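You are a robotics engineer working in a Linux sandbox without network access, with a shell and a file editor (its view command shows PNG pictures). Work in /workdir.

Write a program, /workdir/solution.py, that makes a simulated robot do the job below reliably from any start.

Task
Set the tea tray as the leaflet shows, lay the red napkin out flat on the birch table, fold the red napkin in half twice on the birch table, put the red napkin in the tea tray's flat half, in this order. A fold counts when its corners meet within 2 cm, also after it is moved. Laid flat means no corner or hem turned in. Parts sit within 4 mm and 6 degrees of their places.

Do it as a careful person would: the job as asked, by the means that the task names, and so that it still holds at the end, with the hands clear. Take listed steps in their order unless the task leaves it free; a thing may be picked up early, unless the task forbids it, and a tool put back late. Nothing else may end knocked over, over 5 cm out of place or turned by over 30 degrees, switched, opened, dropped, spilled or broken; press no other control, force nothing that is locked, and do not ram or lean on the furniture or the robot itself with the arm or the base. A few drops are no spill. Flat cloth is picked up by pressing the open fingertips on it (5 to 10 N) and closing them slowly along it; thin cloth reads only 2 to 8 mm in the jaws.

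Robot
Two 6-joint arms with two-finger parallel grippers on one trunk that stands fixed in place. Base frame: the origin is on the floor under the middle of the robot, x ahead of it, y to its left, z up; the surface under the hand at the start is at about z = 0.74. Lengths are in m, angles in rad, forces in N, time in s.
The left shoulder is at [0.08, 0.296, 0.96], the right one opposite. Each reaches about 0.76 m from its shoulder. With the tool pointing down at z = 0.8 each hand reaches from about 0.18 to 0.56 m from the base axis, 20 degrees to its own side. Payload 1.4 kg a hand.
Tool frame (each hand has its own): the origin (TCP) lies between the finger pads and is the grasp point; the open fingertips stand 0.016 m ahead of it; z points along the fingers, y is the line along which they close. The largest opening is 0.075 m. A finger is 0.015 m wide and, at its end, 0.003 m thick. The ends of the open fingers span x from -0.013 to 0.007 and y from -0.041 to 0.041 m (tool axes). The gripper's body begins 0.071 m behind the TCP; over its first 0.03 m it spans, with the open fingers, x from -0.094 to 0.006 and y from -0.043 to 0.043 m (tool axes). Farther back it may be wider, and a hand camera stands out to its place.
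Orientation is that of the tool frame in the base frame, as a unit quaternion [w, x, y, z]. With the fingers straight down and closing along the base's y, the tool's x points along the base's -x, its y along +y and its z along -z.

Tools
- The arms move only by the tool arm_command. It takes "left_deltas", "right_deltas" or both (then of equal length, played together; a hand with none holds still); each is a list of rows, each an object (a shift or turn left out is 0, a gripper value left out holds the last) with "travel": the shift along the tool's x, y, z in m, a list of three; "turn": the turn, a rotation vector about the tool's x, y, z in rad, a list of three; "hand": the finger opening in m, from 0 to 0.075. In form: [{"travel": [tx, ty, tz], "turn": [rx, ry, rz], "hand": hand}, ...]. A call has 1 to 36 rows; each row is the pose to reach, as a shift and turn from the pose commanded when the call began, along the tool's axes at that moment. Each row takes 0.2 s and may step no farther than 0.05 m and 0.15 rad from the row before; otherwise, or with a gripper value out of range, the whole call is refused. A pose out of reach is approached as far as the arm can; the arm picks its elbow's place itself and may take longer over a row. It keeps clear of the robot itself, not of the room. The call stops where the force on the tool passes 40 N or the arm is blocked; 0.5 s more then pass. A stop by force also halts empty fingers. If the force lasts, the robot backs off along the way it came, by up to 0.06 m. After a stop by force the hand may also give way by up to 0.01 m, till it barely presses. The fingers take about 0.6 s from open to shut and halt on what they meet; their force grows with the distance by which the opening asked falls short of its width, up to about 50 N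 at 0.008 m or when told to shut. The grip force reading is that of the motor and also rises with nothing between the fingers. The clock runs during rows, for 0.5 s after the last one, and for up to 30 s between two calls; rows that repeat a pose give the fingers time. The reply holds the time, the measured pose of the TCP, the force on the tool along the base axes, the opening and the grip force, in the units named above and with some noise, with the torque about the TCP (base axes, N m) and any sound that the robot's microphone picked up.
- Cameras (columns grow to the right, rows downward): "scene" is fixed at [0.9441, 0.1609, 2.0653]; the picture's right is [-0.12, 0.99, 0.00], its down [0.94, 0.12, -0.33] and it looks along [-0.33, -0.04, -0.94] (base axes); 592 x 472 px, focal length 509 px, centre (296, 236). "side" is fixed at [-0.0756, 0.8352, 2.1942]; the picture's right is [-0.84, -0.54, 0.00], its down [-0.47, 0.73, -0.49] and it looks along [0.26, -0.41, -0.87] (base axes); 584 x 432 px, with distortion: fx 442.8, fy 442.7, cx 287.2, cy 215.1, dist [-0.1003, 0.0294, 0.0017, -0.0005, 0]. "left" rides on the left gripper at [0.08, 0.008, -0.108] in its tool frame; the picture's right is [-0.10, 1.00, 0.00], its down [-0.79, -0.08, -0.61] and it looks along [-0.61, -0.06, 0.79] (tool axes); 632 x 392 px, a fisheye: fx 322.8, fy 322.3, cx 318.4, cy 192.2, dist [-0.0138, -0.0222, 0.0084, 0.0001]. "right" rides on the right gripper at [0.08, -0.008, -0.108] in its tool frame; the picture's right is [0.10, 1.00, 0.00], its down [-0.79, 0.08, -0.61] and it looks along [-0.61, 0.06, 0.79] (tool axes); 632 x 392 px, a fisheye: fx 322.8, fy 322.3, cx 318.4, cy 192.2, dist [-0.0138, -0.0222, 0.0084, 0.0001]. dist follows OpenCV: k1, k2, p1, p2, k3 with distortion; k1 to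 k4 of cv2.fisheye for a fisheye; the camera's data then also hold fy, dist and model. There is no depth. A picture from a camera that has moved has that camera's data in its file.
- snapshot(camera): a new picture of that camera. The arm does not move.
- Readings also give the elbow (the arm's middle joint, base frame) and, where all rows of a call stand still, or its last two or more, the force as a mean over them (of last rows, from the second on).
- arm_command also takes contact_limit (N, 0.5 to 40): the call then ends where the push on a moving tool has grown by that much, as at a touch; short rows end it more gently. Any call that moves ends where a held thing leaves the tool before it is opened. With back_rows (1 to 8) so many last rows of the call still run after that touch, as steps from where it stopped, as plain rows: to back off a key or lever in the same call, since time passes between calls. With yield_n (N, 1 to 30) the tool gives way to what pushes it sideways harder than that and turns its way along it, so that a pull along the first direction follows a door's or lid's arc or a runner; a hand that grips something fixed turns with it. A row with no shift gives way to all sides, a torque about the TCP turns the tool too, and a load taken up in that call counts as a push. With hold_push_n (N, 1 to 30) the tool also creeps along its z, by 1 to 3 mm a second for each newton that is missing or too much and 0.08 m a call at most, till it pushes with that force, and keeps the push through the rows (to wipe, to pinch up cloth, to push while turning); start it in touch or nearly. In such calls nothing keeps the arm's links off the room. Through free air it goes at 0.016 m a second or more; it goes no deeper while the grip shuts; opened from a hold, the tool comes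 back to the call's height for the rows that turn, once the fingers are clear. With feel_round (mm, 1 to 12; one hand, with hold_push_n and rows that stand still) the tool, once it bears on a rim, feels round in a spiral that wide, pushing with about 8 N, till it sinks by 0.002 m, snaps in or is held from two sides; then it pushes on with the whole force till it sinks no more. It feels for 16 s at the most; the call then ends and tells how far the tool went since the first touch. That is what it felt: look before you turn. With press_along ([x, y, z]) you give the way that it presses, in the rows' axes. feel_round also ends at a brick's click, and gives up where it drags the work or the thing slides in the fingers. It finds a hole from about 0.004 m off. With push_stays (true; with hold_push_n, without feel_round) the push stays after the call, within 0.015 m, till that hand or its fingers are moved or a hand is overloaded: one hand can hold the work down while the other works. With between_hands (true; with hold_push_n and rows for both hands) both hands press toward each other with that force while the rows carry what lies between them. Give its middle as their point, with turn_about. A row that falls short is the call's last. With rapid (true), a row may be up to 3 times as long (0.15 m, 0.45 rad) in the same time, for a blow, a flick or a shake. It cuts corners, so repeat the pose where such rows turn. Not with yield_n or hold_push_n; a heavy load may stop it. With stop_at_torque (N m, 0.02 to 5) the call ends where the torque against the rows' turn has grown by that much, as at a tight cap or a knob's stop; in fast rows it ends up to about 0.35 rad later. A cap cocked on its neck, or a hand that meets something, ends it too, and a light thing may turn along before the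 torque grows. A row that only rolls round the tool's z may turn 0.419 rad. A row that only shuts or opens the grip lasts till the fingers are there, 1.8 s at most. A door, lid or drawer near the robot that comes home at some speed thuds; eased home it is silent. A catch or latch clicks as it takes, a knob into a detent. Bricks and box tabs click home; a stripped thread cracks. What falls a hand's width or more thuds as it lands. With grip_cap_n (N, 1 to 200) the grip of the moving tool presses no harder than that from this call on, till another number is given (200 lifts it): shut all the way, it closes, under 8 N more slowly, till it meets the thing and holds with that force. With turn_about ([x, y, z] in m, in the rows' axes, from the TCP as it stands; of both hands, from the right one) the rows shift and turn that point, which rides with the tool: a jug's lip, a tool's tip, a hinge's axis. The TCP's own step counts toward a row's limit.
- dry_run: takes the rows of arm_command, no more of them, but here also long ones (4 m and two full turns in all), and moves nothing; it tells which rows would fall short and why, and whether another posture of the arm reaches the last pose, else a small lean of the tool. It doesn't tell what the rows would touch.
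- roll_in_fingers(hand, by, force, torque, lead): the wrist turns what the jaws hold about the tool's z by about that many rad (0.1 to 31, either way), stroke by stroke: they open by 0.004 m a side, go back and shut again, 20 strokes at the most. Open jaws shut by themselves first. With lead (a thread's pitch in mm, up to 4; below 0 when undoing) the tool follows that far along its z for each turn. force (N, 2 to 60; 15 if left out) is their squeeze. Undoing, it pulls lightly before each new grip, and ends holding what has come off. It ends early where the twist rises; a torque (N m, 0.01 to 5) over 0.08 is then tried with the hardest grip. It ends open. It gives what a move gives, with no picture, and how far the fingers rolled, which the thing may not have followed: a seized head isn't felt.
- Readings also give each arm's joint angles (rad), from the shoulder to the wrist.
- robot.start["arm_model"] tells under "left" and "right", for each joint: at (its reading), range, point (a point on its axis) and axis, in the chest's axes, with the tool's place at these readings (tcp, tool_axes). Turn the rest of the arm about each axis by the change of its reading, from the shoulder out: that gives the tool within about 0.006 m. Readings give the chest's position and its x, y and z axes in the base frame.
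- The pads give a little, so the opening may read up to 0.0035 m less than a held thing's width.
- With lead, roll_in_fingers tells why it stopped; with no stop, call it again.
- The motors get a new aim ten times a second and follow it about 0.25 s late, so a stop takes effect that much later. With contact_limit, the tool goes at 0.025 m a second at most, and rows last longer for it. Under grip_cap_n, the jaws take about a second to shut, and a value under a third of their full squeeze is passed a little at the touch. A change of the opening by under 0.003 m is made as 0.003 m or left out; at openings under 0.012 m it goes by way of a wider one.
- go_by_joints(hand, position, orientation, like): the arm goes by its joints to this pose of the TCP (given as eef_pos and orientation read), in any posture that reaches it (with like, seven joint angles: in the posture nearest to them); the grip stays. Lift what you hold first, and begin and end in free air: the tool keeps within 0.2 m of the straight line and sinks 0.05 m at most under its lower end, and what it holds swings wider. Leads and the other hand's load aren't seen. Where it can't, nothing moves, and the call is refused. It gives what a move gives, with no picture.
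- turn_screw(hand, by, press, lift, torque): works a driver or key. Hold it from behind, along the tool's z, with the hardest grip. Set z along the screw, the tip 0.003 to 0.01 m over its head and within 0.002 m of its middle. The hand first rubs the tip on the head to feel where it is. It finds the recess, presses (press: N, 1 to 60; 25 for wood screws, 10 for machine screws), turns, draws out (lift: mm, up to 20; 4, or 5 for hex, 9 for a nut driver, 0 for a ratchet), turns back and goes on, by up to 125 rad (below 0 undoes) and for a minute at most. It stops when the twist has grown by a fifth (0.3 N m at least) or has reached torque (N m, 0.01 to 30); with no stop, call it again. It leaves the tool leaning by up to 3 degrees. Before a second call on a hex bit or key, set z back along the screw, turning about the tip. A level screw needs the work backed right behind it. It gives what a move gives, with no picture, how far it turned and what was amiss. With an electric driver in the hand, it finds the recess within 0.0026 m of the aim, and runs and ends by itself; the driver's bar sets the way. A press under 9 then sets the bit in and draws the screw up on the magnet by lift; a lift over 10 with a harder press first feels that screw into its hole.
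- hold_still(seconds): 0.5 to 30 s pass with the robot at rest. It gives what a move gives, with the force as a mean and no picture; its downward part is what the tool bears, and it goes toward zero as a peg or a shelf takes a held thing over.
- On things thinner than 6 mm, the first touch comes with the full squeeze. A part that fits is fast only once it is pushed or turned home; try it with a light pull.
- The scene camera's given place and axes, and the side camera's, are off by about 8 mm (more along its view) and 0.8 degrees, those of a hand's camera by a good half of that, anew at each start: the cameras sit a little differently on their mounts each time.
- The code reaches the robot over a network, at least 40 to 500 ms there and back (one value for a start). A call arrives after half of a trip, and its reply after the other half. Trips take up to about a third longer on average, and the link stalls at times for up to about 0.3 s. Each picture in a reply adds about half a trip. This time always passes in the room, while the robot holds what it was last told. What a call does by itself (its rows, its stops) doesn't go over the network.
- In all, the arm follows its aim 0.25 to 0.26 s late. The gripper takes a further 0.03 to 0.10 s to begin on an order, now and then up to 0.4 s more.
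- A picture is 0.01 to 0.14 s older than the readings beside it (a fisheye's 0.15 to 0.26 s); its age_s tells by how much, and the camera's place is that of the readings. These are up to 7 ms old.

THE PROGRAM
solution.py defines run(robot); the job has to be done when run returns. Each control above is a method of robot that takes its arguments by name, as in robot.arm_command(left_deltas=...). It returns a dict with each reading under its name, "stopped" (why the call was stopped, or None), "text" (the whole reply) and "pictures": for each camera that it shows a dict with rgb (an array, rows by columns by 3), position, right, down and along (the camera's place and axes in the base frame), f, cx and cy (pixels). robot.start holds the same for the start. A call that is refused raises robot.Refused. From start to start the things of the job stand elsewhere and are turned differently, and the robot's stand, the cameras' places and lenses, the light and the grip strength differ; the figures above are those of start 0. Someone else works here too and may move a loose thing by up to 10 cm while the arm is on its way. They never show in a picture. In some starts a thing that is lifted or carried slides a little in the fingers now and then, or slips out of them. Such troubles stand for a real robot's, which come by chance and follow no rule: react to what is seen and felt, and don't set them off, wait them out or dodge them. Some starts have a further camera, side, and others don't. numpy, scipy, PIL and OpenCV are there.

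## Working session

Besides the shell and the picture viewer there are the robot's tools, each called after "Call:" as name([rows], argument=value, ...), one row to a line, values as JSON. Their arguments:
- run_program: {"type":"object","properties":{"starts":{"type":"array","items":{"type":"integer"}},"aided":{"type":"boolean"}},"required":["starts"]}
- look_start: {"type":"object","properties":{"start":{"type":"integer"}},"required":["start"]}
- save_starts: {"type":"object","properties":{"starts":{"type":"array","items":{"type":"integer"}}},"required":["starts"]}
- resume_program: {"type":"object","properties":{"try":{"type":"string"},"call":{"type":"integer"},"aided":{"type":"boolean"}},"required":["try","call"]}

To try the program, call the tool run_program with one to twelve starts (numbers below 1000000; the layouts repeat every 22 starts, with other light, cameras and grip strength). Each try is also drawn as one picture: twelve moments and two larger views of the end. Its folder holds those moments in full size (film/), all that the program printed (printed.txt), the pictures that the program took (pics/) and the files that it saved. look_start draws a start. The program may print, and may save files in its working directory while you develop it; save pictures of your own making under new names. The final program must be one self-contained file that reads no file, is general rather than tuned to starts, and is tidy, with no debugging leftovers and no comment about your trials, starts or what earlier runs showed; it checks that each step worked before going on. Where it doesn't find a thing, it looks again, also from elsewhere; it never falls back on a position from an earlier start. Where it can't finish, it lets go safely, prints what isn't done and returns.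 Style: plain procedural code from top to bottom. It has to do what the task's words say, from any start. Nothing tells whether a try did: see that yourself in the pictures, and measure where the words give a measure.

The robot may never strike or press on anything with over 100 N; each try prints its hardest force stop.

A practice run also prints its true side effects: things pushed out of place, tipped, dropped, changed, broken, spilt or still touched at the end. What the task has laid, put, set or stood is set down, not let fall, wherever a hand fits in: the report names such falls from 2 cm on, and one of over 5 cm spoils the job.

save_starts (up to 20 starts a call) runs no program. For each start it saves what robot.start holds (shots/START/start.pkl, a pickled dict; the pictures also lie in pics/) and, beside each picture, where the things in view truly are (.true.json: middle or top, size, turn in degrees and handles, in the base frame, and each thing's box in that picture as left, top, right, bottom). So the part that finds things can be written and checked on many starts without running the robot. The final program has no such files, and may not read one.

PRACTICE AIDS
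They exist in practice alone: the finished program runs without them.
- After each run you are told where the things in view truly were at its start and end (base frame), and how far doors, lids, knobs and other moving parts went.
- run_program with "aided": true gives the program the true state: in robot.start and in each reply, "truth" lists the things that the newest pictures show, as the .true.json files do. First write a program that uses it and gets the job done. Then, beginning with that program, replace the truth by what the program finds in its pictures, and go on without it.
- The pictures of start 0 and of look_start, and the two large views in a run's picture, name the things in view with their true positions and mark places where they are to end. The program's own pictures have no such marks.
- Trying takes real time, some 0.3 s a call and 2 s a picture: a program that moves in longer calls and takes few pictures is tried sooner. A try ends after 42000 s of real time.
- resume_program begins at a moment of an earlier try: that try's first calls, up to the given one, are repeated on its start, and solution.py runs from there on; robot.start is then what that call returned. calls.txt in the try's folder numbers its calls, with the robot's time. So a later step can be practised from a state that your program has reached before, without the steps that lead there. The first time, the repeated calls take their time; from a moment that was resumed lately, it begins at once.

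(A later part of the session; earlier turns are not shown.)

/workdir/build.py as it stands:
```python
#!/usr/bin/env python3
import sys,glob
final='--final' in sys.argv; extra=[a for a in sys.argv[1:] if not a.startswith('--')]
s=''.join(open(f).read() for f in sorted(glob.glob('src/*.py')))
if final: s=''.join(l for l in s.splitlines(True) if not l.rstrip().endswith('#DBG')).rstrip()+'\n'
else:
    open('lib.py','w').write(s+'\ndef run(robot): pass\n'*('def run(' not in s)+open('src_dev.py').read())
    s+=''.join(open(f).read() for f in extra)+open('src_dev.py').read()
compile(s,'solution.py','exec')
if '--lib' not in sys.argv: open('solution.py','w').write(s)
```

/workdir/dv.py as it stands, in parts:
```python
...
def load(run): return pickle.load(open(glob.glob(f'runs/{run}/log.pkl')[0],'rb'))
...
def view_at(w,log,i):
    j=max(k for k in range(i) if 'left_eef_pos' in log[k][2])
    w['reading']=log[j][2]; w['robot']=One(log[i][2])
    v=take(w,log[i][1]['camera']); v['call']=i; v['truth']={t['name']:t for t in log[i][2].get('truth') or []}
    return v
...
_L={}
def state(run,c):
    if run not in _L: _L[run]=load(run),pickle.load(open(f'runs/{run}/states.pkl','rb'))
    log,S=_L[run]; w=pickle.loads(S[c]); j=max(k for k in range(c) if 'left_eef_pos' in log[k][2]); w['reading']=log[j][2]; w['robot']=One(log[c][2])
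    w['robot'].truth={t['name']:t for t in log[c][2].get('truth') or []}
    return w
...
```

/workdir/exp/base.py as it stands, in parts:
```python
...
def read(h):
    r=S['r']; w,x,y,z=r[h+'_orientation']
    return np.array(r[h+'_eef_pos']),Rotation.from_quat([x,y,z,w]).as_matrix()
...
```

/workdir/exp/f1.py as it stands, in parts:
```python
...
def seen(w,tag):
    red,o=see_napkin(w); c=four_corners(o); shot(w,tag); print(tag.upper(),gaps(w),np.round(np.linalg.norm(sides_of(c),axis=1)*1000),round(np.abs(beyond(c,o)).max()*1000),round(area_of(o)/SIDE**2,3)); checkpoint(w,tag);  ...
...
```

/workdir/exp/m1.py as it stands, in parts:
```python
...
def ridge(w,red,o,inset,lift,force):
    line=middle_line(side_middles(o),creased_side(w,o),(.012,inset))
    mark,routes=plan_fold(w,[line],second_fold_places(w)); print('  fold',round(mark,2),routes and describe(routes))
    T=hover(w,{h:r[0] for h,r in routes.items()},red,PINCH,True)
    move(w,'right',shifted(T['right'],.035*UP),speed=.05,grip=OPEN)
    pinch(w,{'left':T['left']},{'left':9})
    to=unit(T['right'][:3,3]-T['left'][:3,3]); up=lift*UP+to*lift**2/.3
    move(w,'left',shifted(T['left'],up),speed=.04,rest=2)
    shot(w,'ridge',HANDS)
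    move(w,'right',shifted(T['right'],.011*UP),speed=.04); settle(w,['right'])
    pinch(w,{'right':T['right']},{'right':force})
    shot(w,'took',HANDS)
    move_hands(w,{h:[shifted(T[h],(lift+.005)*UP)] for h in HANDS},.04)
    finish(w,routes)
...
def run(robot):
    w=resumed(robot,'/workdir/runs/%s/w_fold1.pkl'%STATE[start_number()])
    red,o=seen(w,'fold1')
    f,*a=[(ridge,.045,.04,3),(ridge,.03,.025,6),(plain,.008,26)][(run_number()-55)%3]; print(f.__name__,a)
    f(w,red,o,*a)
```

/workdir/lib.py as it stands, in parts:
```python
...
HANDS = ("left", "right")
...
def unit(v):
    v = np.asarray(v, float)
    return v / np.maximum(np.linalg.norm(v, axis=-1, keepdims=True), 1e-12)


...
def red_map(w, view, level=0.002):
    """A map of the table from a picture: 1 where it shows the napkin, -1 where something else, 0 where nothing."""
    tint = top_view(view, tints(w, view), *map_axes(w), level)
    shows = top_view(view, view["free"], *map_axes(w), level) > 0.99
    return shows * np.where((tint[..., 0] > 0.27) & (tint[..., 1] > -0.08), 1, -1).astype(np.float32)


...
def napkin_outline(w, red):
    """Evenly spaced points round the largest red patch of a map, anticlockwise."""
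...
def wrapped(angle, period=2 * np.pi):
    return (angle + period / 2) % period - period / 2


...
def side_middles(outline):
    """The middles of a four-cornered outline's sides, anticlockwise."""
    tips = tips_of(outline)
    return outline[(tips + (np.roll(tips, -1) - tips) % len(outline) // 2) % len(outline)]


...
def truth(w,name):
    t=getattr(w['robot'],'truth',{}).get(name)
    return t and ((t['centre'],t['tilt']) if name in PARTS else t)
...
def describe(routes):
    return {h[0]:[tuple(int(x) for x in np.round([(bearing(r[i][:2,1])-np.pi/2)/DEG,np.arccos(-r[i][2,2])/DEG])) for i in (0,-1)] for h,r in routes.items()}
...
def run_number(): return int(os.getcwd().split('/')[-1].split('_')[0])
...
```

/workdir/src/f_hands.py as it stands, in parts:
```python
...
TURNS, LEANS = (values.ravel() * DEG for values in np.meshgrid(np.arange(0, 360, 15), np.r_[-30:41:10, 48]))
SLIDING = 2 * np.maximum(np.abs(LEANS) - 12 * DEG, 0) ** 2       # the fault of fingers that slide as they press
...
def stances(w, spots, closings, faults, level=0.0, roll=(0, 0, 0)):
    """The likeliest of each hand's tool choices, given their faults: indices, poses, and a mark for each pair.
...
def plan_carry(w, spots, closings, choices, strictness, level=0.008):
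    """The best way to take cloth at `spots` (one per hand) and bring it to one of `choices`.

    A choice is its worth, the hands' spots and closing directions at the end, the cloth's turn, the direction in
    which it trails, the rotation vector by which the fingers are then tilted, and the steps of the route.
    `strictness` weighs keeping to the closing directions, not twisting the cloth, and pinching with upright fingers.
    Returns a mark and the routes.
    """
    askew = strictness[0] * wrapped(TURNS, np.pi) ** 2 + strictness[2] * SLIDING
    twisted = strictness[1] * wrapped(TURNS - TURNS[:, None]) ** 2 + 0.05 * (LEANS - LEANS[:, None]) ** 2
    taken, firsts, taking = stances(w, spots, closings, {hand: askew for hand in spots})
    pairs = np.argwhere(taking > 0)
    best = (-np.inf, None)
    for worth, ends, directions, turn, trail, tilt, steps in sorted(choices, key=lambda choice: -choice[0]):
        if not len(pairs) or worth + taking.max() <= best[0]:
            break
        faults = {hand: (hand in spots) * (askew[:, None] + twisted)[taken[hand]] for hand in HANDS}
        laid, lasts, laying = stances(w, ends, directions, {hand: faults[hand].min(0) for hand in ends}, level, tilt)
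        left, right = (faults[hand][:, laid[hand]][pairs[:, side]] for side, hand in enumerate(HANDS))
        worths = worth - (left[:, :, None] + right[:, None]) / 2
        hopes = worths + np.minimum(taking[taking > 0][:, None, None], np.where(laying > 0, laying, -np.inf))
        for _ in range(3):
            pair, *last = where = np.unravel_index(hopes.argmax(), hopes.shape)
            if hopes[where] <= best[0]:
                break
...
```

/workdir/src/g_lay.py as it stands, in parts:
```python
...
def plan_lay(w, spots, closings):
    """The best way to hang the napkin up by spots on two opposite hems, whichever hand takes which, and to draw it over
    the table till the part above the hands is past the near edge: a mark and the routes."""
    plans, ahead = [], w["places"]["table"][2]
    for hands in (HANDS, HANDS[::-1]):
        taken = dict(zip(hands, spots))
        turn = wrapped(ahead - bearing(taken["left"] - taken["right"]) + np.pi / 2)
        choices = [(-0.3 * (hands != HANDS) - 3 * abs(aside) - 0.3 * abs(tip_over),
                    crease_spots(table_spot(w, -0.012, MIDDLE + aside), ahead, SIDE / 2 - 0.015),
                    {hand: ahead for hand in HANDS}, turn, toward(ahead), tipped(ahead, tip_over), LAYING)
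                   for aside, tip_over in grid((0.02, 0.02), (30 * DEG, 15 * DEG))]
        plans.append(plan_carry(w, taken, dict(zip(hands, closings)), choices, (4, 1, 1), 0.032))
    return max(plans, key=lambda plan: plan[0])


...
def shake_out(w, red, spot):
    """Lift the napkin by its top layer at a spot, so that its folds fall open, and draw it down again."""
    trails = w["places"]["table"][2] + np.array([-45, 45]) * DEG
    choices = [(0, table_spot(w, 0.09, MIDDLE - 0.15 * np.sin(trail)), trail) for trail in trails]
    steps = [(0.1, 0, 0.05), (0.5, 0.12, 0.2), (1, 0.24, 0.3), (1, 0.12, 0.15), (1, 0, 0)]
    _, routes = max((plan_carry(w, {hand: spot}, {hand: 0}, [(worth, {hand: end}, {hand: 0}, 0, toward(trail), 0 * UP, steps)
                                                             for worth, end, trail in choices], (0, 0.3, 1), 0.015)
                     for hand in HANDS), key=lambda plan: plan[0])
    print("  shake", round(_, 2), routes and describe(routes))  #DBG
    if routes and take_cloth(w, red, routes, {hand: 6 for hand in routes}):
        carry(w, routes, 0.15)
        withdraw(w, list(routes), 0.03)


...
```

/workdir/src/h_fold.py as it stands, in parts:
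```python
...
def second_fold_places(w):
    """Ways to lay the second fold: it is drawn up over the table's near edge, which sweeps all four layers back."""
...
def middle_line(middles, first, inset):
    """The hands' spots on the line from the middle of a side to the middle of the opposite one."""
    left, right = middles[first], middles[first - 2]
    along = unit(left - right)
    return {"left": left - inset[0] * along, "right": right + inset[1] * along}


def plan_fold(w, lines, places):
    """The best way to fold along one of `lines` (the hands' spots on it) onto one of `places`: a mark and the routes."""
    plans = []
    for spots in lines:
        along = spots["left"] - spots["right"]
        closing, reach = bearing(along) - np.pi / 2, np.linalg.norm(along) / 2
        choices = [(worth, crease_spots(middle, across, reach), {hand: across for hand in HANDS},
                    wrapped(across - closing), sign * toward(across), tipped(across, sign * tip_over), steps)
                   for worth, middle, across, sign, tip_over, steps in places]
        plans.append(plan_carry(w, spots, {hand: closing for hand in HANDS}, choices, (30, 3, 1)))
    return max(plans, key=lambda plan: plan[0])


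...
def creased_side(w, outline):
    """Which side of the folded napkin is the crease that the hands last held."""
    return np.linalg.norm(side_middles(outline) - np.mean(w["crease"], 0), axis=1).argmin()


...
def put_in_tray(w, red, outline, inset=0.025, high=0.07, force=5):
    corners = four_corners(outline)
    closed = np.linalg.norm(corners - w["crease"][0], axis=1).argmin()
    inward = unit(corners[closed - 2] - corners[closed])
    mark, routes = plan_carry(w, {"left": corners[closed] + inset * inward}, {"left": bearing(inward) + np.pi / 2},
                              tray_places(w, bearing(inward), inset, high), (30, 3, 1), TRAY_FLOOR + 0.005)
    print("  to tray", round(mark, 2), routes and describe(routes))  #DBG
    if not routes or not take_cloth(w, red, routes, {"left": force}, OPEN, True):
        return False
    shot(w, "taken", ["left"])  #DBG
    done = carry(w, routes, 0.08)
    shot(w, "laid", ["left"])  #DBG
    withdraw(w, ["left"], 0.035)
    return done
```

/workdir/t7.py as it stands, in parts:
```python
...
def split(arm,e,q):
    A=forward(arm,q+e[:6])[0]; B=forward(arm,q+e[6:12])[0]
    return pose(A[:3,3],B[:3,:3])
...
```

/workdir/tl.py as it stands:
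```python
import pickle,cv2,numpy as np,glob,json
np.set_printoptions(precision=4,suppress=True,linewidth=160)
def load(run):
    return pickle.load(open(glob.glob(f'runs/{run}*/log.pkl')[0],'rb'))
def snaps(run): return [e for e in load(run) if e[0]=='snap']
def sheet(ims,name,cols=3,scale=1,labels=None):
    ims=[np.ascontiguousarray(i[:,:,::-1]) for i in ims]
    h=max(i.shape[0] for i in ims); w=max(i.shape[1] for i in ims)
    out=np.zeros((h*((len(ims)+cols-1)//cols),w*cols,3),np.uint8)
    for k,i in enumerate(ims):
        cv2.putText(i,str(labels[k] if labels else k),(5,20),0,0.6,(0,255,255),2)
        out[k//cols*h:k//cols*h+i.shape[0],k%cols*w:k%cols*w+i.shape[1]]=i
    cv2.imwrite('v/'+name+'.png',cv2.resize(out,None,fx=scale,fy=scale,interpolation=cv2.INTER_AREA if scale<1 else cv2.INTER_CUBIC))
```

Call:
resume_program(try="054_start207", call=155, aided=true)

```text
start 207: the program ran to its end; ended at 361 s after 64 calls; force stops 0; side effects: none; picture: runs/055_start207/film.png
truly, at the start (base frame, m): wooden tea tray middle [0.502, 0.376, 0.751], turned -91.0 degrees; tea cup middle [0.284, 0.558, 0.784], turned 169.0 degrees; mint tea tin middle [0.285, 0.292, 0.778], turned 147.0 degrees; sugar pot middle [0.276, 0.215, 0.77], turned 24.0 degrees; tea infuser middle [0.315, 0.46, 0.775], turned -90.0 degrees; cup lid middle [0.266, 0.382, 0.761], turned -172.0 degrees; sugar pot lid middle [0.315, 0.127, 0.757], turned -90.0 degrees; red napkin middle [0.469, -0.253, 0.758], its own corners [[0.477, -0.165, 0.764], [0.503, -0.249, 0.741], [0.531, -0.391, 0.741], [0.34, -0.208, 0.741]], 36% lying open; birch table top [0.63, 0.17, 0.74], turned -90.0 degrees; tea tray's flat half top [0.501, 0.3, 0.745], turned -91.0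 degrees; drying board middle [0.315, 0.34, 0.744], turned -90.0 degrees
truly, at the end (base frame, m): wooden tea tray middle [0.502, 0.376, 0.751], turned -91.0 degrees; tea cup middle [0.284, 0.558, 0.784], turned 169.0 degrees; mint tea tin middle [0.285, 0.292, 0.778], turned 147.0 degrees; sugar pot middle [0.276, 0.215, 0.77], turned 24.0 degrees; tea infuser middle [0.315, 0.46, 0.775], turned -90.0 degrees; cup lid middle [0.266, 0.382, 0.761], turned -172.0 degrees; sugar pot lid middle [0.315, 0.127, 0.757], turned -90.0 degrees; red napkin middle [0.323, -0.056, 0.75], its own corners [[0.258, -0.129, 0.741], [0.272, -0.11, 0.75], [0.247, -0.136, 0.741], [0.243, -0.116, 0.741]], 25% lying open; birch table top [0.63, 0.17, 0.74], turned -90.0 degrees; tea tray's flat half top [0.501, 0.3, 0.745], turned -91.0 degrees; moisture meter middle [0.25, -0.617, 0.91], turned 90.0 degrees; copper watering jug middle [0.038, -0.681, 0.962], turned -70.0 degrees; drying board middle [0.315, 0.34, 0.744], turned -90.0 degrees; seedling tray middle [0.52, -0.66, 0.934], turned 90.0 degrees; soaking bowl middle [-0.17, -0.63, 0.928], turned 90.0 degrees
```

```bash
cd /workdir && cat > dg.sh <<'E'
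#!/bin/bash
# dg.sh RUN... : short dbg
for r in "$@"; do for d in runs/${r}*; do echo "== ${d#runs/}"; grep -v "CHECKPOINT\|  look\|cloth shift\|  above\|  press\|SHOT.* fold\|^FOLD1" $d/dbg.txt | sed "s/array//g; s/  */ /g; s/[(')]//g" | cut -c1-170; done; done
E
chmod +x dg.sh; ./dg.sh 055; python3 t55.py 055 ridge,took,hang,fold2 4 1
```

```text
== 055_start207
ridge [0.045, 0.04, 3]
 fold 0.4 {l: [-65, 40, -90, 48], r: [-245, 30, 90, 41]}
 pinch {l: 0.0015, [ 1.8, -6.3, 2. ]}
SHOT 32 ridge t 313 open 0.46 top 46 sides [299, 18, 314, 6] diag [316, 297] z [1, 8, 1, 1] w [15, 747]
 pinch {r: 0.0028, [-1.2, 3. , 1.5]}
SHOT 49 took t 331 open 0.42 top 47 sides [237, 34, 271, 2] diag [270, 237] z [2, 8, 1, 1] w [15, 28]
SHOT 53 hang t 338 open 0.1 top 197 sides [43, 42, 20, 21] diag [39, 42] z [44, 63, 37, 34] w [15, 28]
 !! 58 346.7 [right hand out of reach, approached as far as the arm can: row 5 row 5: joint 4 at its end 1 is at the shoulder; short by 0.006 m and 0.0 rad]
FOLD2 10:25 20:13 21:37 30:19 31:30 32:20 [136. 166. 147. 156.] 6 0.234
```

View /workdir/v/a.png

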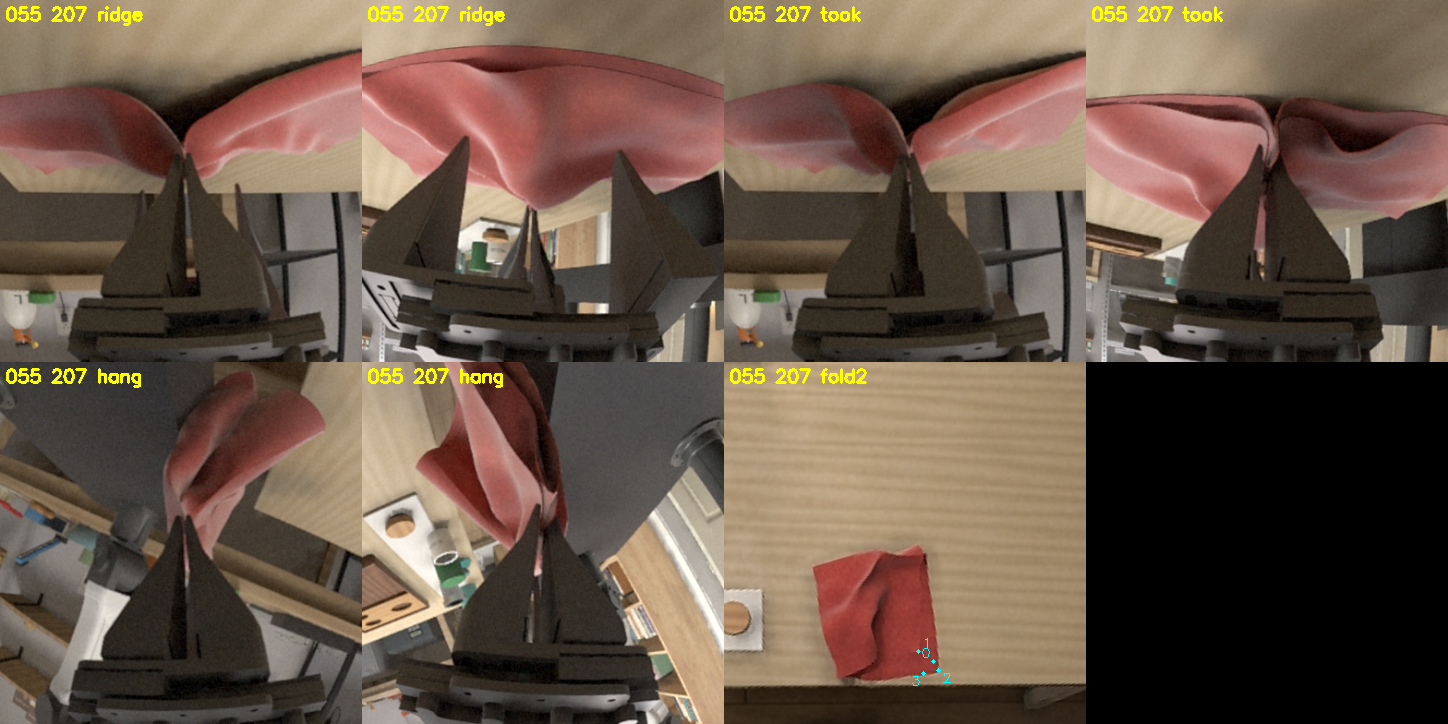

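```bash
cd /workdir && cat > t58.py <<'E'
# t58.py RUNS : signed stagger of fold-1 states (top minus bottom, mm; + = top protrudes; along = along the crease)
from dv import *
import sys,dv
for d in sum([sorted(glob.glob(f'runs/{r}*')) for r in sys.argv[1].split(',')],[]):
    run=d[5:]; log=load(run); seen=set()
    for l in open(d+'/dbg.txt'):
        if l.startswith('SHOT') and l.split()[2]=='fold1':
            c=int(l.split()[1]); w=state(run,c); t=w['robot'].truth.get('red napkin')
            if not t or 'crease' not in w: continue
            k=np.array(t['own_corners']); key=tuple(np.round(k[0],2))
            if key in seen: continue
            seen.add(key)
            pairs=[(0,3),(1,2)] if np.linalg.norm(k[0]-k[3])<np.linalg.norm(k[0]-k[1]) else [(0,1),(3,2)]
            a=unit(k[list(pairs[0])].mean(0)-k[list(pairs[1])].mean(0))[:2]; n=np.array([-a[1],a[0]]); n*=np.sign(n@(k.mean(0)[:2]-np.mean(w['crease'],0)))
            print(run,c,[(p,np.round((k[list(p),2]-.74)*1000).astype(int).tolist(),int(round((k[p[0]]-k[p[1]])[:2]@n*1000)),int(round((k[p[0]]-k[p[1]])[:2]@a*1000))) for p in pairs])
    dv._L.clear()
E
python3 t58.py 054,049 2>&1 | tail -20
python3 - <<'E'
s=open('/workdir/exp/m1.py').read()
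s=s.replace("f,*a=[(ridge,.045,.04,3),(ridge,.03,.025,6),(plain,.008,26)][(run_number()-55)%3]","f,*a=(plain,.006,26)")
open('/workdir/exp/m1.py','w').write(s)
E
./build.py exp/f1.py exp/m1.py
```

```text
054_start198 145 [((0, 3), [2, 1], -9, 5), ((1, 2), [8, 1], 0, 13)]
054_start201 146 [((0, 3), [1, 1], -4, 2), ((1, 2), [8, 1], 1, 8)]
054_start207 155 [((0, 3), [2, 1], 0, 3), ((1, 2), [8, 1], -1, 8)]
054_start208 170 [((0, 3), [1, 1], -4, 6), ((1, 2), [2, 1], 1, 8)]
054_start211 220 [((0, 3), [1, 1], 58, -9), ((1, 2), [7, 1], 1, 1)]
054_start211 482 [((0, 1), [1, 9], -63, 35), ((3, 2), [1, 1], 4, 21)]
054_start218 186 [((0, 3), [2, 1], -2, -1), ((1, 2), [2, 1], 7, 4)]
049_start176 449 [((0, 3), [4, 1], 8, -9), ((1, 2), [10, 2], -3, -7)]
049_start179 458 [((0, 3), [1, 1], -6, 6), ((1, 2), [8, 1], 1, 8)]
049_start182 499 [((0, 3), [7, 6], -2, 9), ((1, 2), [8, 1], 7, 6)]
049_start184 438 [((0, 3), [2, 1], -1, 8), ((1, 2), [3, 1], 31, 6)]
049_start185 679 [((0, 3), [1, 1], -1, 4), ((1, 2), [10, 2], 6, 4)]
049_start186 619 [((0, 3), [1, 1], 2, 30), ((1, 2), [1, 3], 43, 33)]
049_start188 487 [((0, 3), [1, 4], 40, -4), ((1, 2), [6, 5], -2, 1)]
049_start190 601 [((0, 3), [1, 1], 45, -3), ((1, 2), [5, 1], 24, 4)]
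049_start192 676 [((0, 3), [1, 1], 10, 24), ((1, 2), [3, 1], 22, 28)]
```

Call:
resume_program(try="054_start198", call=145, aided=true)

```text
start 198: the program ran to its end; ended at 402 s after 43 calls; force stops 0; side effects: none; picture: runs/056_start198/film.png
truly, at the start (base frame, m): wooden tea tray middle [0.516, 0.351, 0.751], turned -86.0 degrees; tea cup middle [0.338, 0.543, 0.784], turned 59.0 degrees; mint tea tin middle [0.294, 0.283, 0.778], turned -112.0 degrees; sugar pot middle [0.341, 0.213, 0.77], turned 107.0 degrees; tea infuser middle [0.315, 0.46, 0.775], turned -90.0 degrees; cup lid middle [0.315, 0.37, 0.763], turned -90.0 degrees; sugar pot lid middle [0.285, 0.121, 0.757], turned -139.0 degrees; red napkin middle [0.42, -0.223, 0.756], its own corners [[0.445, -0.117, 0.765], [0.452, -0.228, 0.741], [0.47, -0.364, 0.75], [0.321, -0.165, 0.741]], 35% lying open; birch table top [0.63, 0.17, 0.74], turned -90.0 degrees; tea tray's flat half top [0.522, 0.274, 0.745], turned -86.0 degrees; drying board middle [0.315, 0.34, 0.744], turned -90.0 degrees
truly, at the end (base frame, m): wooden tea tray middle [0.516, 0.351, 0.751], turned -86.0 degrees; tea cup middle [0.338, 0.543, 0.784], turned 59.0 degrees; mint tea tin middle [0.294, 0.283, 0.778], turned -112.0 degrees; sugar pot middle [0.341, 0.213, 0.77], turned 107.0 degrees; tea infuser middle [0.315, 0.46, 0.775], turned -90.0 degrees; cup lid middle [0.315, 0.37, 0.763], turned -90.0 degrees; sugar pot lid middle [0.285, 0.121, 0.757], turned -139.0 degrees; red napkin middle [0.307, -0.032, 0.747], its own corners [[0.251, -0.129, 0.741], [0.288, -0.129, 0.741], [0.19, -0.026, 0.725], [0.207, -0.046, 0.711]], 30% lying open; birch table top [0.63, 0.17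, 0.74], turned -90.0 degrees; tea tray's flat half top [0.522, 0.274, 0.745], turned -86.0 degrees; moisture meter middle [0.25, -0.617, 0.91], turned 90.0 degrees; copper watering jug middle [0.038, -0.681, 0.962], turned -70.0 degrees; drying board middle [0.315, 0.34, 0.744], turned -90.0 degrees; seedling tray middle [0.52, -0.66, 0.934], turned 90.0 degrees; soaking bowl middle [-0.17, -0.63, 0.928], turned 90.0 degrees
```

Call:
resume_program(try="054_start208", call=170, aided=true)

```text
start 208: the program ran to its end; ended at 385 s after 44 calls; force stops 0; side effects: none; picture: runs/057_start208/film.png
truly, at the start (base frame, m): wooden tea tray middle [0.51, 0.38, 0.751], turned -90.0 degrees; tea cup middle [0.261, 0.623, 0.781], turned 161.0 degrees; mint tea tin middle [0.265, 0.33, 0.776], turned 120.0 degrees; sugar pot middle [0.368, 0.233, 0.767], turned -83.0 degrees; tea infuser middle [0.371, 0.626, 0.772], turned -72.0 degrees; cup lid middle [0.267, 0.42, 0.761], turned 122.0 degrees; sugar pot lid middle [0.294, 0.174, 0.757], turned -114.0 degrees; red napkin middle [0.37, -0.21, 0.757], its own corners [[0.397, -0.118, 0.757], [0.402, -0.218, 0.741], [0.412, -0.364, 0.741], [0.248, -0.178, 0.741]], 37% lying open; birch table top [0.63, 0.22, 0.74], turned -90.0 degrees; tea tray's flat half top [0.51, 0.304, 0.745], turned -90.0 degrees; drying board middle [0.315, 0.39, 0.744], turned -90.0 degrees
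truly, at the end (base frame, m): wooden tea tray middle [0.51, 0.38, 0.751], turned -90.0 degrees; tea cup middle [0.261, 0.623, 0.781], turned 161.0 degrees; mint tea tin middle [0.265, 0.33, 0.776], turned 120.0 degrees; sugar pot middle [0.368, 0.233, 0.767], turned -83.0 degrees; tea infuser middle [0.371, 0.626, 0.772], turned -72.0 degrees; cup lid middle [0.267, 0.42, 0.761], turned 122.0 degrees; sugar pot lid middle [0.294, 0.174, 0.757], turned -114.0 degrees; red napkin middle [0.303, 0.022, 0.745], its own corners [[0.239, -0.068, 0.741], [0.251, -0.062, 0.743], [0.195, 0.012, 0.723], [0.198, 0.008, 0.723]], 30% lying open; birch table top [0.63, 0.22, 0.74], turned -90.0 degrees; tea tray's flat half top [0.51, 0.304, 0.745], turned -90.0 degrees; moisture meter middle [0.25, -0.567, 0.91], turned 90.0 degrees; copper watering jug middle [0.038, -0.631, 0.962], turned -70.0 degrees; drying board middle [0.315, 0.39, 0.744], turned -90.0 degrees; seedling tray middle [0.52, -0.61, 0.934], turned 90.0 degrees; soaking bowl middle [-0.17, -0.58, 0.928], turned 90.0 degrees
```

```bash
cd /workdir && ./dg.sh 056 057; grep -h "  press" runs/056*/dbg.txt runs/057*/dbg.txt | sed "s/array//g; s/  */ /g; s/[(')]//g"; python3 t55.py 056,057 took,hang 4 1
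```

```text
== 056_start198
plain [0.006, 26]
 fold 0.74 {l: [-53, 40, -90, 41], r: [-233, 20, 90, 41]}
 pinch {l: 0.0019, [ 2.5, -3.7, 1. ], r: 0.0085, [-4.6, -1.3, -8.8]}
SHOT 30 took t 374 open 0.46 top 21 sides [265, 15, 270, 11] diag [278, 257] z [2, 8, 1, 1] w [19, 70]
SHOT 33 hang t 381 open 0.12 top 191 sides [64, 138, 44, 101] diag [98, 143] z [34, 91, -12, 1] w [19, 19]
FOLD2 10:36 20:120 21:143 30:98 31:119 32:29 [217. 142. 139. 234.] 30 0.278
== 057_start208
plain [0.006, 26]
 fold 0.74 {l: [-58, 40, -90, 41], r: [-238, 20, 90, 41]}
 !! 22 345.8 [stopped in row 1 right hand: the held thing left the tool; the commanded pose is now the measured one]
 !! 24 348.4 [stopped in row 1 right hand: the held thing left the tool; the commanded pose is now the measured one]
 !! 26 350.9 [stopped in row 1 right hand: the held thing left the tool; the commanded pose is now the measured one]
 pinch {l: 0.0023, [ 2.6, -2.9, -2.8], r: 0.0023, [ -5.2, 0.8, -10.8]}
SHOT 30 took t 354 open 0.45 top 24 sides [263, 7, 268, 2] diag [270, 261] z [1, 3, 1, 1] w [23, 23]
SHOT 33 hang t 361 open 0.1 top 194 sides [40, 97, 12, 84] diag [94, 91] z [29, 42, -11, -9] w [23, 23]
 !! 38 369.9 [left hand out of reach, approached as far as the arm can: row 5 row 5: joint 4 at its end 1 is at the shoulder; short by 0.01 m and 0.0 rad]
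FOLD2 10:13 20:93 21:94 30:88 31:90 32:5 [239. 149. 157. 195.] 50 0.294
 press {l: [ 1.3, -1.5, 1.2], 9.1, 0.1, r: [-2.3, -1.3, -3.3], 15.7, 0.6}
 press {l: [ 1.7, -2.3, 0.9], 11.1, 0.1, r: [-4.6, -2.3, -7.2], 28.0, 1.0}
 press {l: [ 1.7, -2.1, 0.8], 11.8, 0.1, r: [-5.5, -2.3, -9.6], 28.5, 1.2}
 press {l: [-0.6, 0.1, -2.3], 6.4, 0.3, r: [-3.6, -1.2, -2.2], 16.6, 0.8}
 press {l: [ 1.5, -0.5, -3.1], 11.2, 0.4, r: [-7.1, -1.4, -6.8], 27.7, 1.5}
 press {l: [ 1.5, -1.4, -3.3], 12.1, 0.4, r: [-8.1, -1.6, -8.4], 27.5, 1.6}
```

View /workdir/v/a.png

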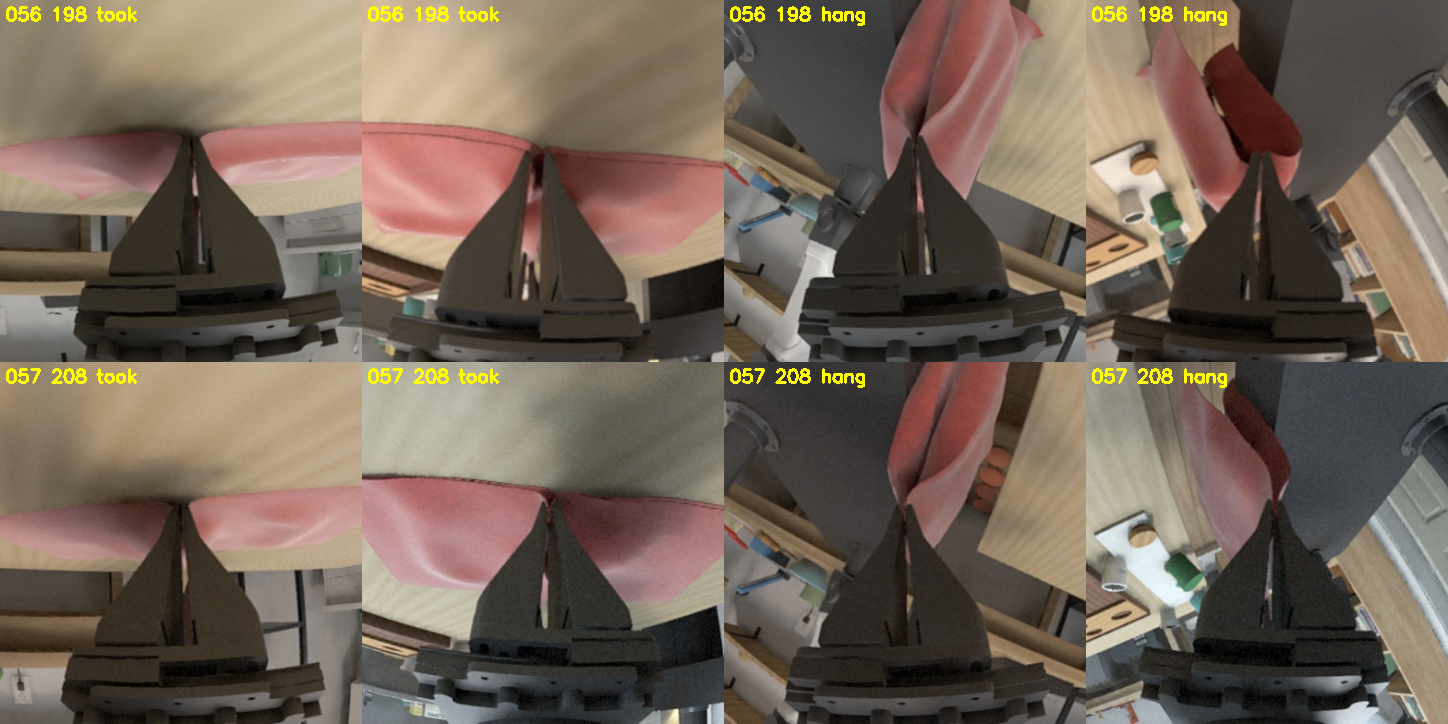

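```bash
cd /workdir && python3 - <<'E'
s=open('src/f_hands.py').read()
s=s.replace('''    askew = strictness[0] * wrapped(TURNS, np.pi) ** 2 + strictness[2] * SLIDING
''','''    askew = {hand: strictness[0] * wrapped(TURNS, np.pi) ** 2 + SLIDING + upright * LEANS ** 2
             for hand, upright in zip(HANDS, (0, strictness[2]))}
''')
s=s.replace("stances(w, spots, closings, {hand: askew for hand in spots})","stances(w, spots, closings, askew)")
s=s.replace("(askew[:, None] + twisted)[taken[hand]]","(askew[hand][:, None] + twisted)[taken[hand]]")
open('src/f_hands.py','w').write(s)
s=open('src/h_fold.py').read()
s=s.replace("def plan_fold(w, lines, places):","def plan_fold(w, lines, places, upright=0):").replace("choices, (30, 3, 1)))","choices, (30, 3, upright)))").replace("high), (30, 3, 1)","high), (30, 3, 0)")
open('src/h_fold.py','w').write(s)
s=open('src/g_lay.py').read()
s=s.replace("(4, 1, 1)","(4, 1, 0)").replace("(0, 0.3, 1)","(0, 0.3, 0)")
open('src/g_lay.py','w').write(s)
s=open('exp/m1.py').read()
s=s.replace("second_fold_places(w));","second_fold_places(w),20);").replace("(plain,.006,26)","(plain,.012,18)")
open('exp/m1.py','w').write(s)
E
./build.py exp/f1.py exp/m1.py
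cat > t59.py <<'E'
from dv import *
import dv
for run,c in [('054_start198',145),('054_start201',146),('054_start207',155),('054_start208',170),('054_start218',186),('049_start176',449),('049_start179',458),('049_start182',499),('049_start185',679)]:
    w=state(run,c); v=view_at(w,dv._L[run][0],c); red=red_map(w,v); o=napkin_outline(w,red)
    line=middle_line(side_middles(o),creased_side(w,o),(.012,.012))
    m,r=plan_fold(w,[line],second_fold_places(w),20); print(run,np.round(w['places']['table'][:2],2),np.round(line['right'],2),round(m,2),r and describe(r)); dv._L.clear()
E
python3 t59.py
```

```text
054_start198 [0.63 0.17] [ 0.51 -0.12] 0.01 {'l': [(-53, 40), (-90, 41)], 'r': [(-233, 10), (90, 41)]}
054_start201 [0.63 0.11] [ 0.43 -0.24] 0.02 {'l': [(-76, 40), (-92, 42)], 'r': [(-256, 10), (90, 41)]}
054_start207 [0.64 0.17] [ 0.43 -0.24] 0.34 {'l': [(-65, 48), (-90, 48)], 'r': [(-245, 0), (90, 36)]}
054_start208 [0.64 0.21] [ 0.5  -0.19] 0.36 {'l': [(-59, 48), (-90, 41)], 'r': [(-239, 0), (90, 41)]}
054_start218 [0.67 0.12] [ 0.46 -0.16] 0.29 {'l': [(-49, 48), (-90, 41)], 'r': [(-229, 0), (90, 22)]}
049_start176 [0.63 0.16] [ 0.52 -0.12] -0.06 {'l': [(-49, 40), (-90, 41)], 'r': [(-229, 10), (90, 41)]}
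049_start179 [0.64 0.12] [ 0.43 -0.23] 0.06 {'l': [(-77, 48), (-92, 42)], 'r': [(-257, 0), (90, 41)]}
049_start182 [0.73 0.17] [ 0.53 -0.14] -0.12 {'l': [(-58, 40), (-90, 41)], 'r': [(-238, 10), (90, 14)]}
049_start185 [0.64 0.17] [ 0.46 -0.25] 0.36 {'l': [(-60, 48), (-90, 41)], 'r': [(-240, 0), (90, 41)]}
```

Call:
resume_program(try="054_start208", call=170, aided=true)

```text
start 208: the program ran to its end; ended at 390 s after 44 calls; force stops 0; side effects: none; picture: runs/058_start208/film.png
truly, at the start (base frame, m): wooden tea tray middle [0.51, 0.38, 0.751], turned -90.0 degrees; tea cup middle [0.261, 0.623, 0.781], turned 161.0 degrees; mint tea tin middle [0.265, 0.33, 0.776], turned 120.0 degrees; sugar pot middle [0.368, 0.233, 0.767], turned -83.0 degrees; tea infuser middle [0.371, 0.626, 0.772], turned -72.0 degrees; cup lid middle [0.267, 0.42, 0.761], turned 122.0 degrees; sugar pot lid middle [0.294, 0.174, 0.757], turned -114.0 degrees; red napkin middle [0.37, -0.21, 0.757], its own corners [[0.397, -0.118, 0.757], [0.402, -0.218, 0.741], [0.412, -0.364, 0.741], [0.248, -0.178, 0.741]], 37% lying open; birch table top [0.63, 0.22, 0.74], turned -90.0 degrees; tea tray's flat half top [0.51, 0.304, 0.745], turned -90.0 degrees; drying board middle [0.315, 0.39, 0.744], turned -90.0 degrees
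truly, at the end (base frame, m): wooden tea tray middle [0.51, 0.38, 0.751], turned -90.0 degrees; tea cup middle [0.261, 0.623, 0.781], turned 161.0 degrees; mint tea tin middle [0.265, 0.33, 0.776], turned 120.0 degrees; sugar pot middle [0.368, 0.233, 0.767], turned -83.0 degrees; tea infuser middle [0.371, 0.626, 0.772], turned -72.0 degrees; cup lid middle [0.267, 0.42, 0.761], turned 122.0 degrees; sugar pot lid middle [0.294, 0.174, 0.757], turned -114.0 degrees; red napkin middle [0.305, 0.018, 0.744], its own corners [[0.265, -0.089, 0.741], [0.266, -0.074, 0.742], [0.191, 0.016, 0.718], [0.194, 0.018, 0.714]], 32% lying open; birch table top [0.63, 0.22, 0.74], turned -90.0 degrees; tea tray's flat half top [0.51, 0.304, 0.745], turned -90.0 degrees; moisture meter middle [0.25, -0.567, 0.91], turned 90.0 degrees; copper watering jug middle [0.038, -0.631, 0.962], turned -70.0 degrees; drying board middle [0.315, 0.39, 0.744], turned -90.0 degrees; seedling tray middle [0.52, -0.61, 0.934], turned 90.0 degrees; soaking bowl middle [-0.17, -0.58, 0.928], turned 90.0 degrees
```

Call:
resume_program(try="054_start198", call=145, aided=true)

```text
start 198: the program ran to its end; ended at 395 s after 43 calls; force stops 0; side effects: none; picture: runs/059_start198/film.png
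truly, at the start (base frame, m): wooden tea tray middle [0.516, 0.351, 0.751], turned -86.0 degrees; tea cup middle [0.338, 0.543, 0.784], turned 59.0 degrees; mint tea tin middle [0.294, 0.283, 0.778], turned -112.0 degrees; sugar pot middle [0.341, 0.213, 0.77], turned 107.0 degrees; tea infuser middle [0.315, 0.46, 0.775], turned -90.0 degrees; cup lid middle [0.315, 0.37, 0.763], turned -90.0 degrees; sugar pot lid middle [0.285, 0.121, 0.757], turned -139.0 degrees; red napkin middle [0.42, -0.223, 0.756], its own corners [[0.445, -0.117, 0.765], [0.452, -0.228, 0.741], [0.47, -0.364, 0.75], [0.321, -0.165, 0.741]], 35% lying open; birch table top [0.63, 0.17, 0.74], turned -90.0 degrees; tea tray's flat half top [0.522, 0.274, 0.745], turned -86.0 degrees; drying board middle [0.315, 0.34, 0.744], turned -90.0 degrees
truly, at the end (base frame, m): wooden tea tray middle [0.516, 0.351, 0.751], turned -86.0 degrees; tea cup middle [0.338, 0.543, 0.784], turned 59.0 degrees; mint tea tin middle [0.294, 0.283, 0.778], turned -112.0 degrees; sugar pot middle [0.341, 0.213, 0.77], turned 107.0 degrees; tea infuser middle [0.315, 0.46, 0.775], turned -90.0 degrees; cup lid middle [0.315, 0.37, 0.763], turned -90.0 degrees; sugar pot lid middle [0.285, 0.121, 0.757], turned -139.0 degrees; red napkin middle [0.306, -0.032, 0.745], its own corners [[0.24, -0.121, 0.741], [0.288, -0.133, 0.747], [0.191, -0.02, 0.717], [0.204, -0.019, 0.704]], 31% lying open; birch table top [0.63, 0.17, 0.74], turned -90.0 degrees; tea tray's flat half top [0.522, 0.274, 0.745], turned -86.0 degrees; moisture meter middle [0.25, -0.617, 0.91], turned 90.0 degrees; copper watering jug middle [0.038, -0.681, 0.962], turned -70.0 degrees; drying board middle [0.315, 0.34, 0.744], turned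 -90.0 degrees; seedling tray middle [0.52, -0.66, 0.934], turned 90.0 degrees; soaking bowl middle [-0.17, -0.63, 0.928], turned 90.0 degrees
```

Call:
resume_program(try="054_start207", call=155, aided=true)

```text
start 207: the program ran to its end; ended at 315 s after 25 calls; force stops 0; side effects: none; picture: runs/060_start207/film.png
truly, at the start (base frame, m): wooden tea tray middle [0.502, 0.376, 0.751], turned -91.0 degrees; tea cup middle [0.284, 0.558, 0.784], turned 169.0 degrees; mint tea tin middle [0.285, 0.292, 0.778], turned 147.0 degrees; sugar pot middle [0.276, 0.215, 0.77], turned 24.0 degrees; tea infuser middle [0.315, 0.46, 0.775], turned -90.0 degrees; cup lid middle [0.266, 0.382, 0.761], turned -172.0 degrees; sugar pot lid middle [0.315, 0.127, 0.757], turned -90.0 degrees; red napkin middle [0.469, -0.253, 0.758], its own corners [[0.477, -0.165, 0.764], [0.503, -0.249, 0.741], [0.531, -0.391, 0.741], [0.34, -0.208, 0.741]], 36% lying open; birch table top [0.63, 0.17, 0.74], turned -90.0 degrees; tea tray's flat half top [0.501, 0.3, 0.745], turned -91.0 degrees; drying board middle [0.315, 0.34, 0.744], turned -90.0 degrees
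truly, at the end (base frame, m): wooden tea tray middle [0.502, 0.376, 0.751], turned -91.0 degrees; tea cup middle [0.284, 0.558, 0.784], turned 169.0 degrees; mint tea tin middle [0.285, 0.292, 0.778], turned 147.0 degrees; sugar pot middle [0.276, 0.215, 0.77], turned 24.0 degrees; tea infuser middle [0.315, 0.46, 0.775], turned -90.0 degrees; cup lid middle [0.266, 0.382, 0.761], turned -172.0 degrees; sugar pot lid middle [0.315, 0.127, 0.757], turned -90.0 degrees; red napkin middle [0.395, -0.175, 0.742], its own corners [[0.569, -0.17, 0.742], [0.29, -0.304, 0.748], [0.283, -0.308, 0.741], [0.566, -0.171, 0.741]], 52% lying open; birch table top [0.63, 0.17, 0.74], turned -90.0 degrees; tea tray's flat half top [0.501, 0.3, 0.745], turned -91.0 degrees; moisture meter middle [0.25, -0.617, 0.91], turned 90.0 degrees; copper watering jug middle [0.038, -0.681, 0.962], turned -70.0 degrees; drying board middle [0.315, 0.34, 0.744], turned -90.0 degrees; seedling tray middle [0.52, -0.66, 0.934], turned 90.0 degrees; soaking bowl middle [-0.17, -0.63, 0.928], turned 90.0 degrees
```

```bash
cd /workdir; ./dg.sh 058 059 060;  python3 t55.py 058,059,060 took,hang,fold2 5 .8
```

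```text
== 058_start208
plain [0.012, 18]
 fold 0.36 {l: [-58, 48, -90, 41], r: [-238, 0, 90, 41]}
 !! 23 347.2 [stopped in row 1 right hand: the held thing left the tool; the commanded pose is now the measured one]
 pinch {l: 0.0023, [ 2.5, -2.5, -2.6], r: 0.008, [-0.6, -0.5, -4.7]}
SHOT 30 took t 359 open 0.47 top 26 sides [266, 20, 296, 13] diag [285, 277] z [2, 2, 1, 1] w [23, 23]
SHOT 33 hang t 365 open 0.12 top 195 sides [40, 132, 10, 119] diag [120, 133] z [38, 57, -17, -17] w [23, 19]
 !! 38 374.5 [left hand out of reach, approached as far as the arm can: row 5 row 5: joint 4 at its end 1 is at the shoulder; short by 0.011 m and 0.0 rad]
FOLD2 10:15 20:130 21:119 30:131 31:120 32:5 [227. 142. 141. 216.] 27 0.304
== 059_start198
plain [0.012, 18]
 fold 0.01 {l: [-53, 40, -90, 41], r: [-233, 10, 90, 41]}
 !! 23 359.8 [stopped in row 1 right hand: the held thing left the tool; the commanded pose is now the measured one]
 !! 26 363.9 [stopped in row 1 right hand: the held thing left the tool; the commanded pose is now the measured one]
 pinch {l: 0.0022, [ 3. , -3.3, 2. ], r: 0.0022, [-4. , -2.1, -4.5]}
SHOT 30 took t 368 open 0.45 top 24 sides [237, 24, 276, 19] diag [260, 254] z [2, 8, 1, 1] w [22, 22]
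SHOT 33 hang t 375 open 0.1 top 193 sides [52, 140, 43, 113] diag [119, 138] z [31, 73, -19, 1] w [22, 22]
FOLD2 10:49 20:114 21:151 30:114 31:147 32:18 [143. 136. 233. 215.] 27 0.289
== 060_start207
plain [0.012, 18]
 fold 0.34 {l: [-65, 48, -90, 48], r: [-245, 0, 90, 36]}
SHOT 11 took t 287 open 0.52 top 14 sides [310, 11, 314, 3] diag [318, 306] z [2, 8, 1, 1] w [546, 549]
SHOT 14 hang t 293 open 0.52 top 14 sides [310, 11, 314, 3] diag [318, 306] z [2, 8, 1, 1] w [546, 549]
 !! 19 301.2 [right hand out of reach, approached as far as the arm can: row 2 row 2: joint 4 at its end 1 is at the shoulder; short by 0.005 m and 0.0 rad]
FOLD2 10:309 20:317 21:10 30:3 31:306 32:314 [149. 319. 160. 309.] 5 0.503
```

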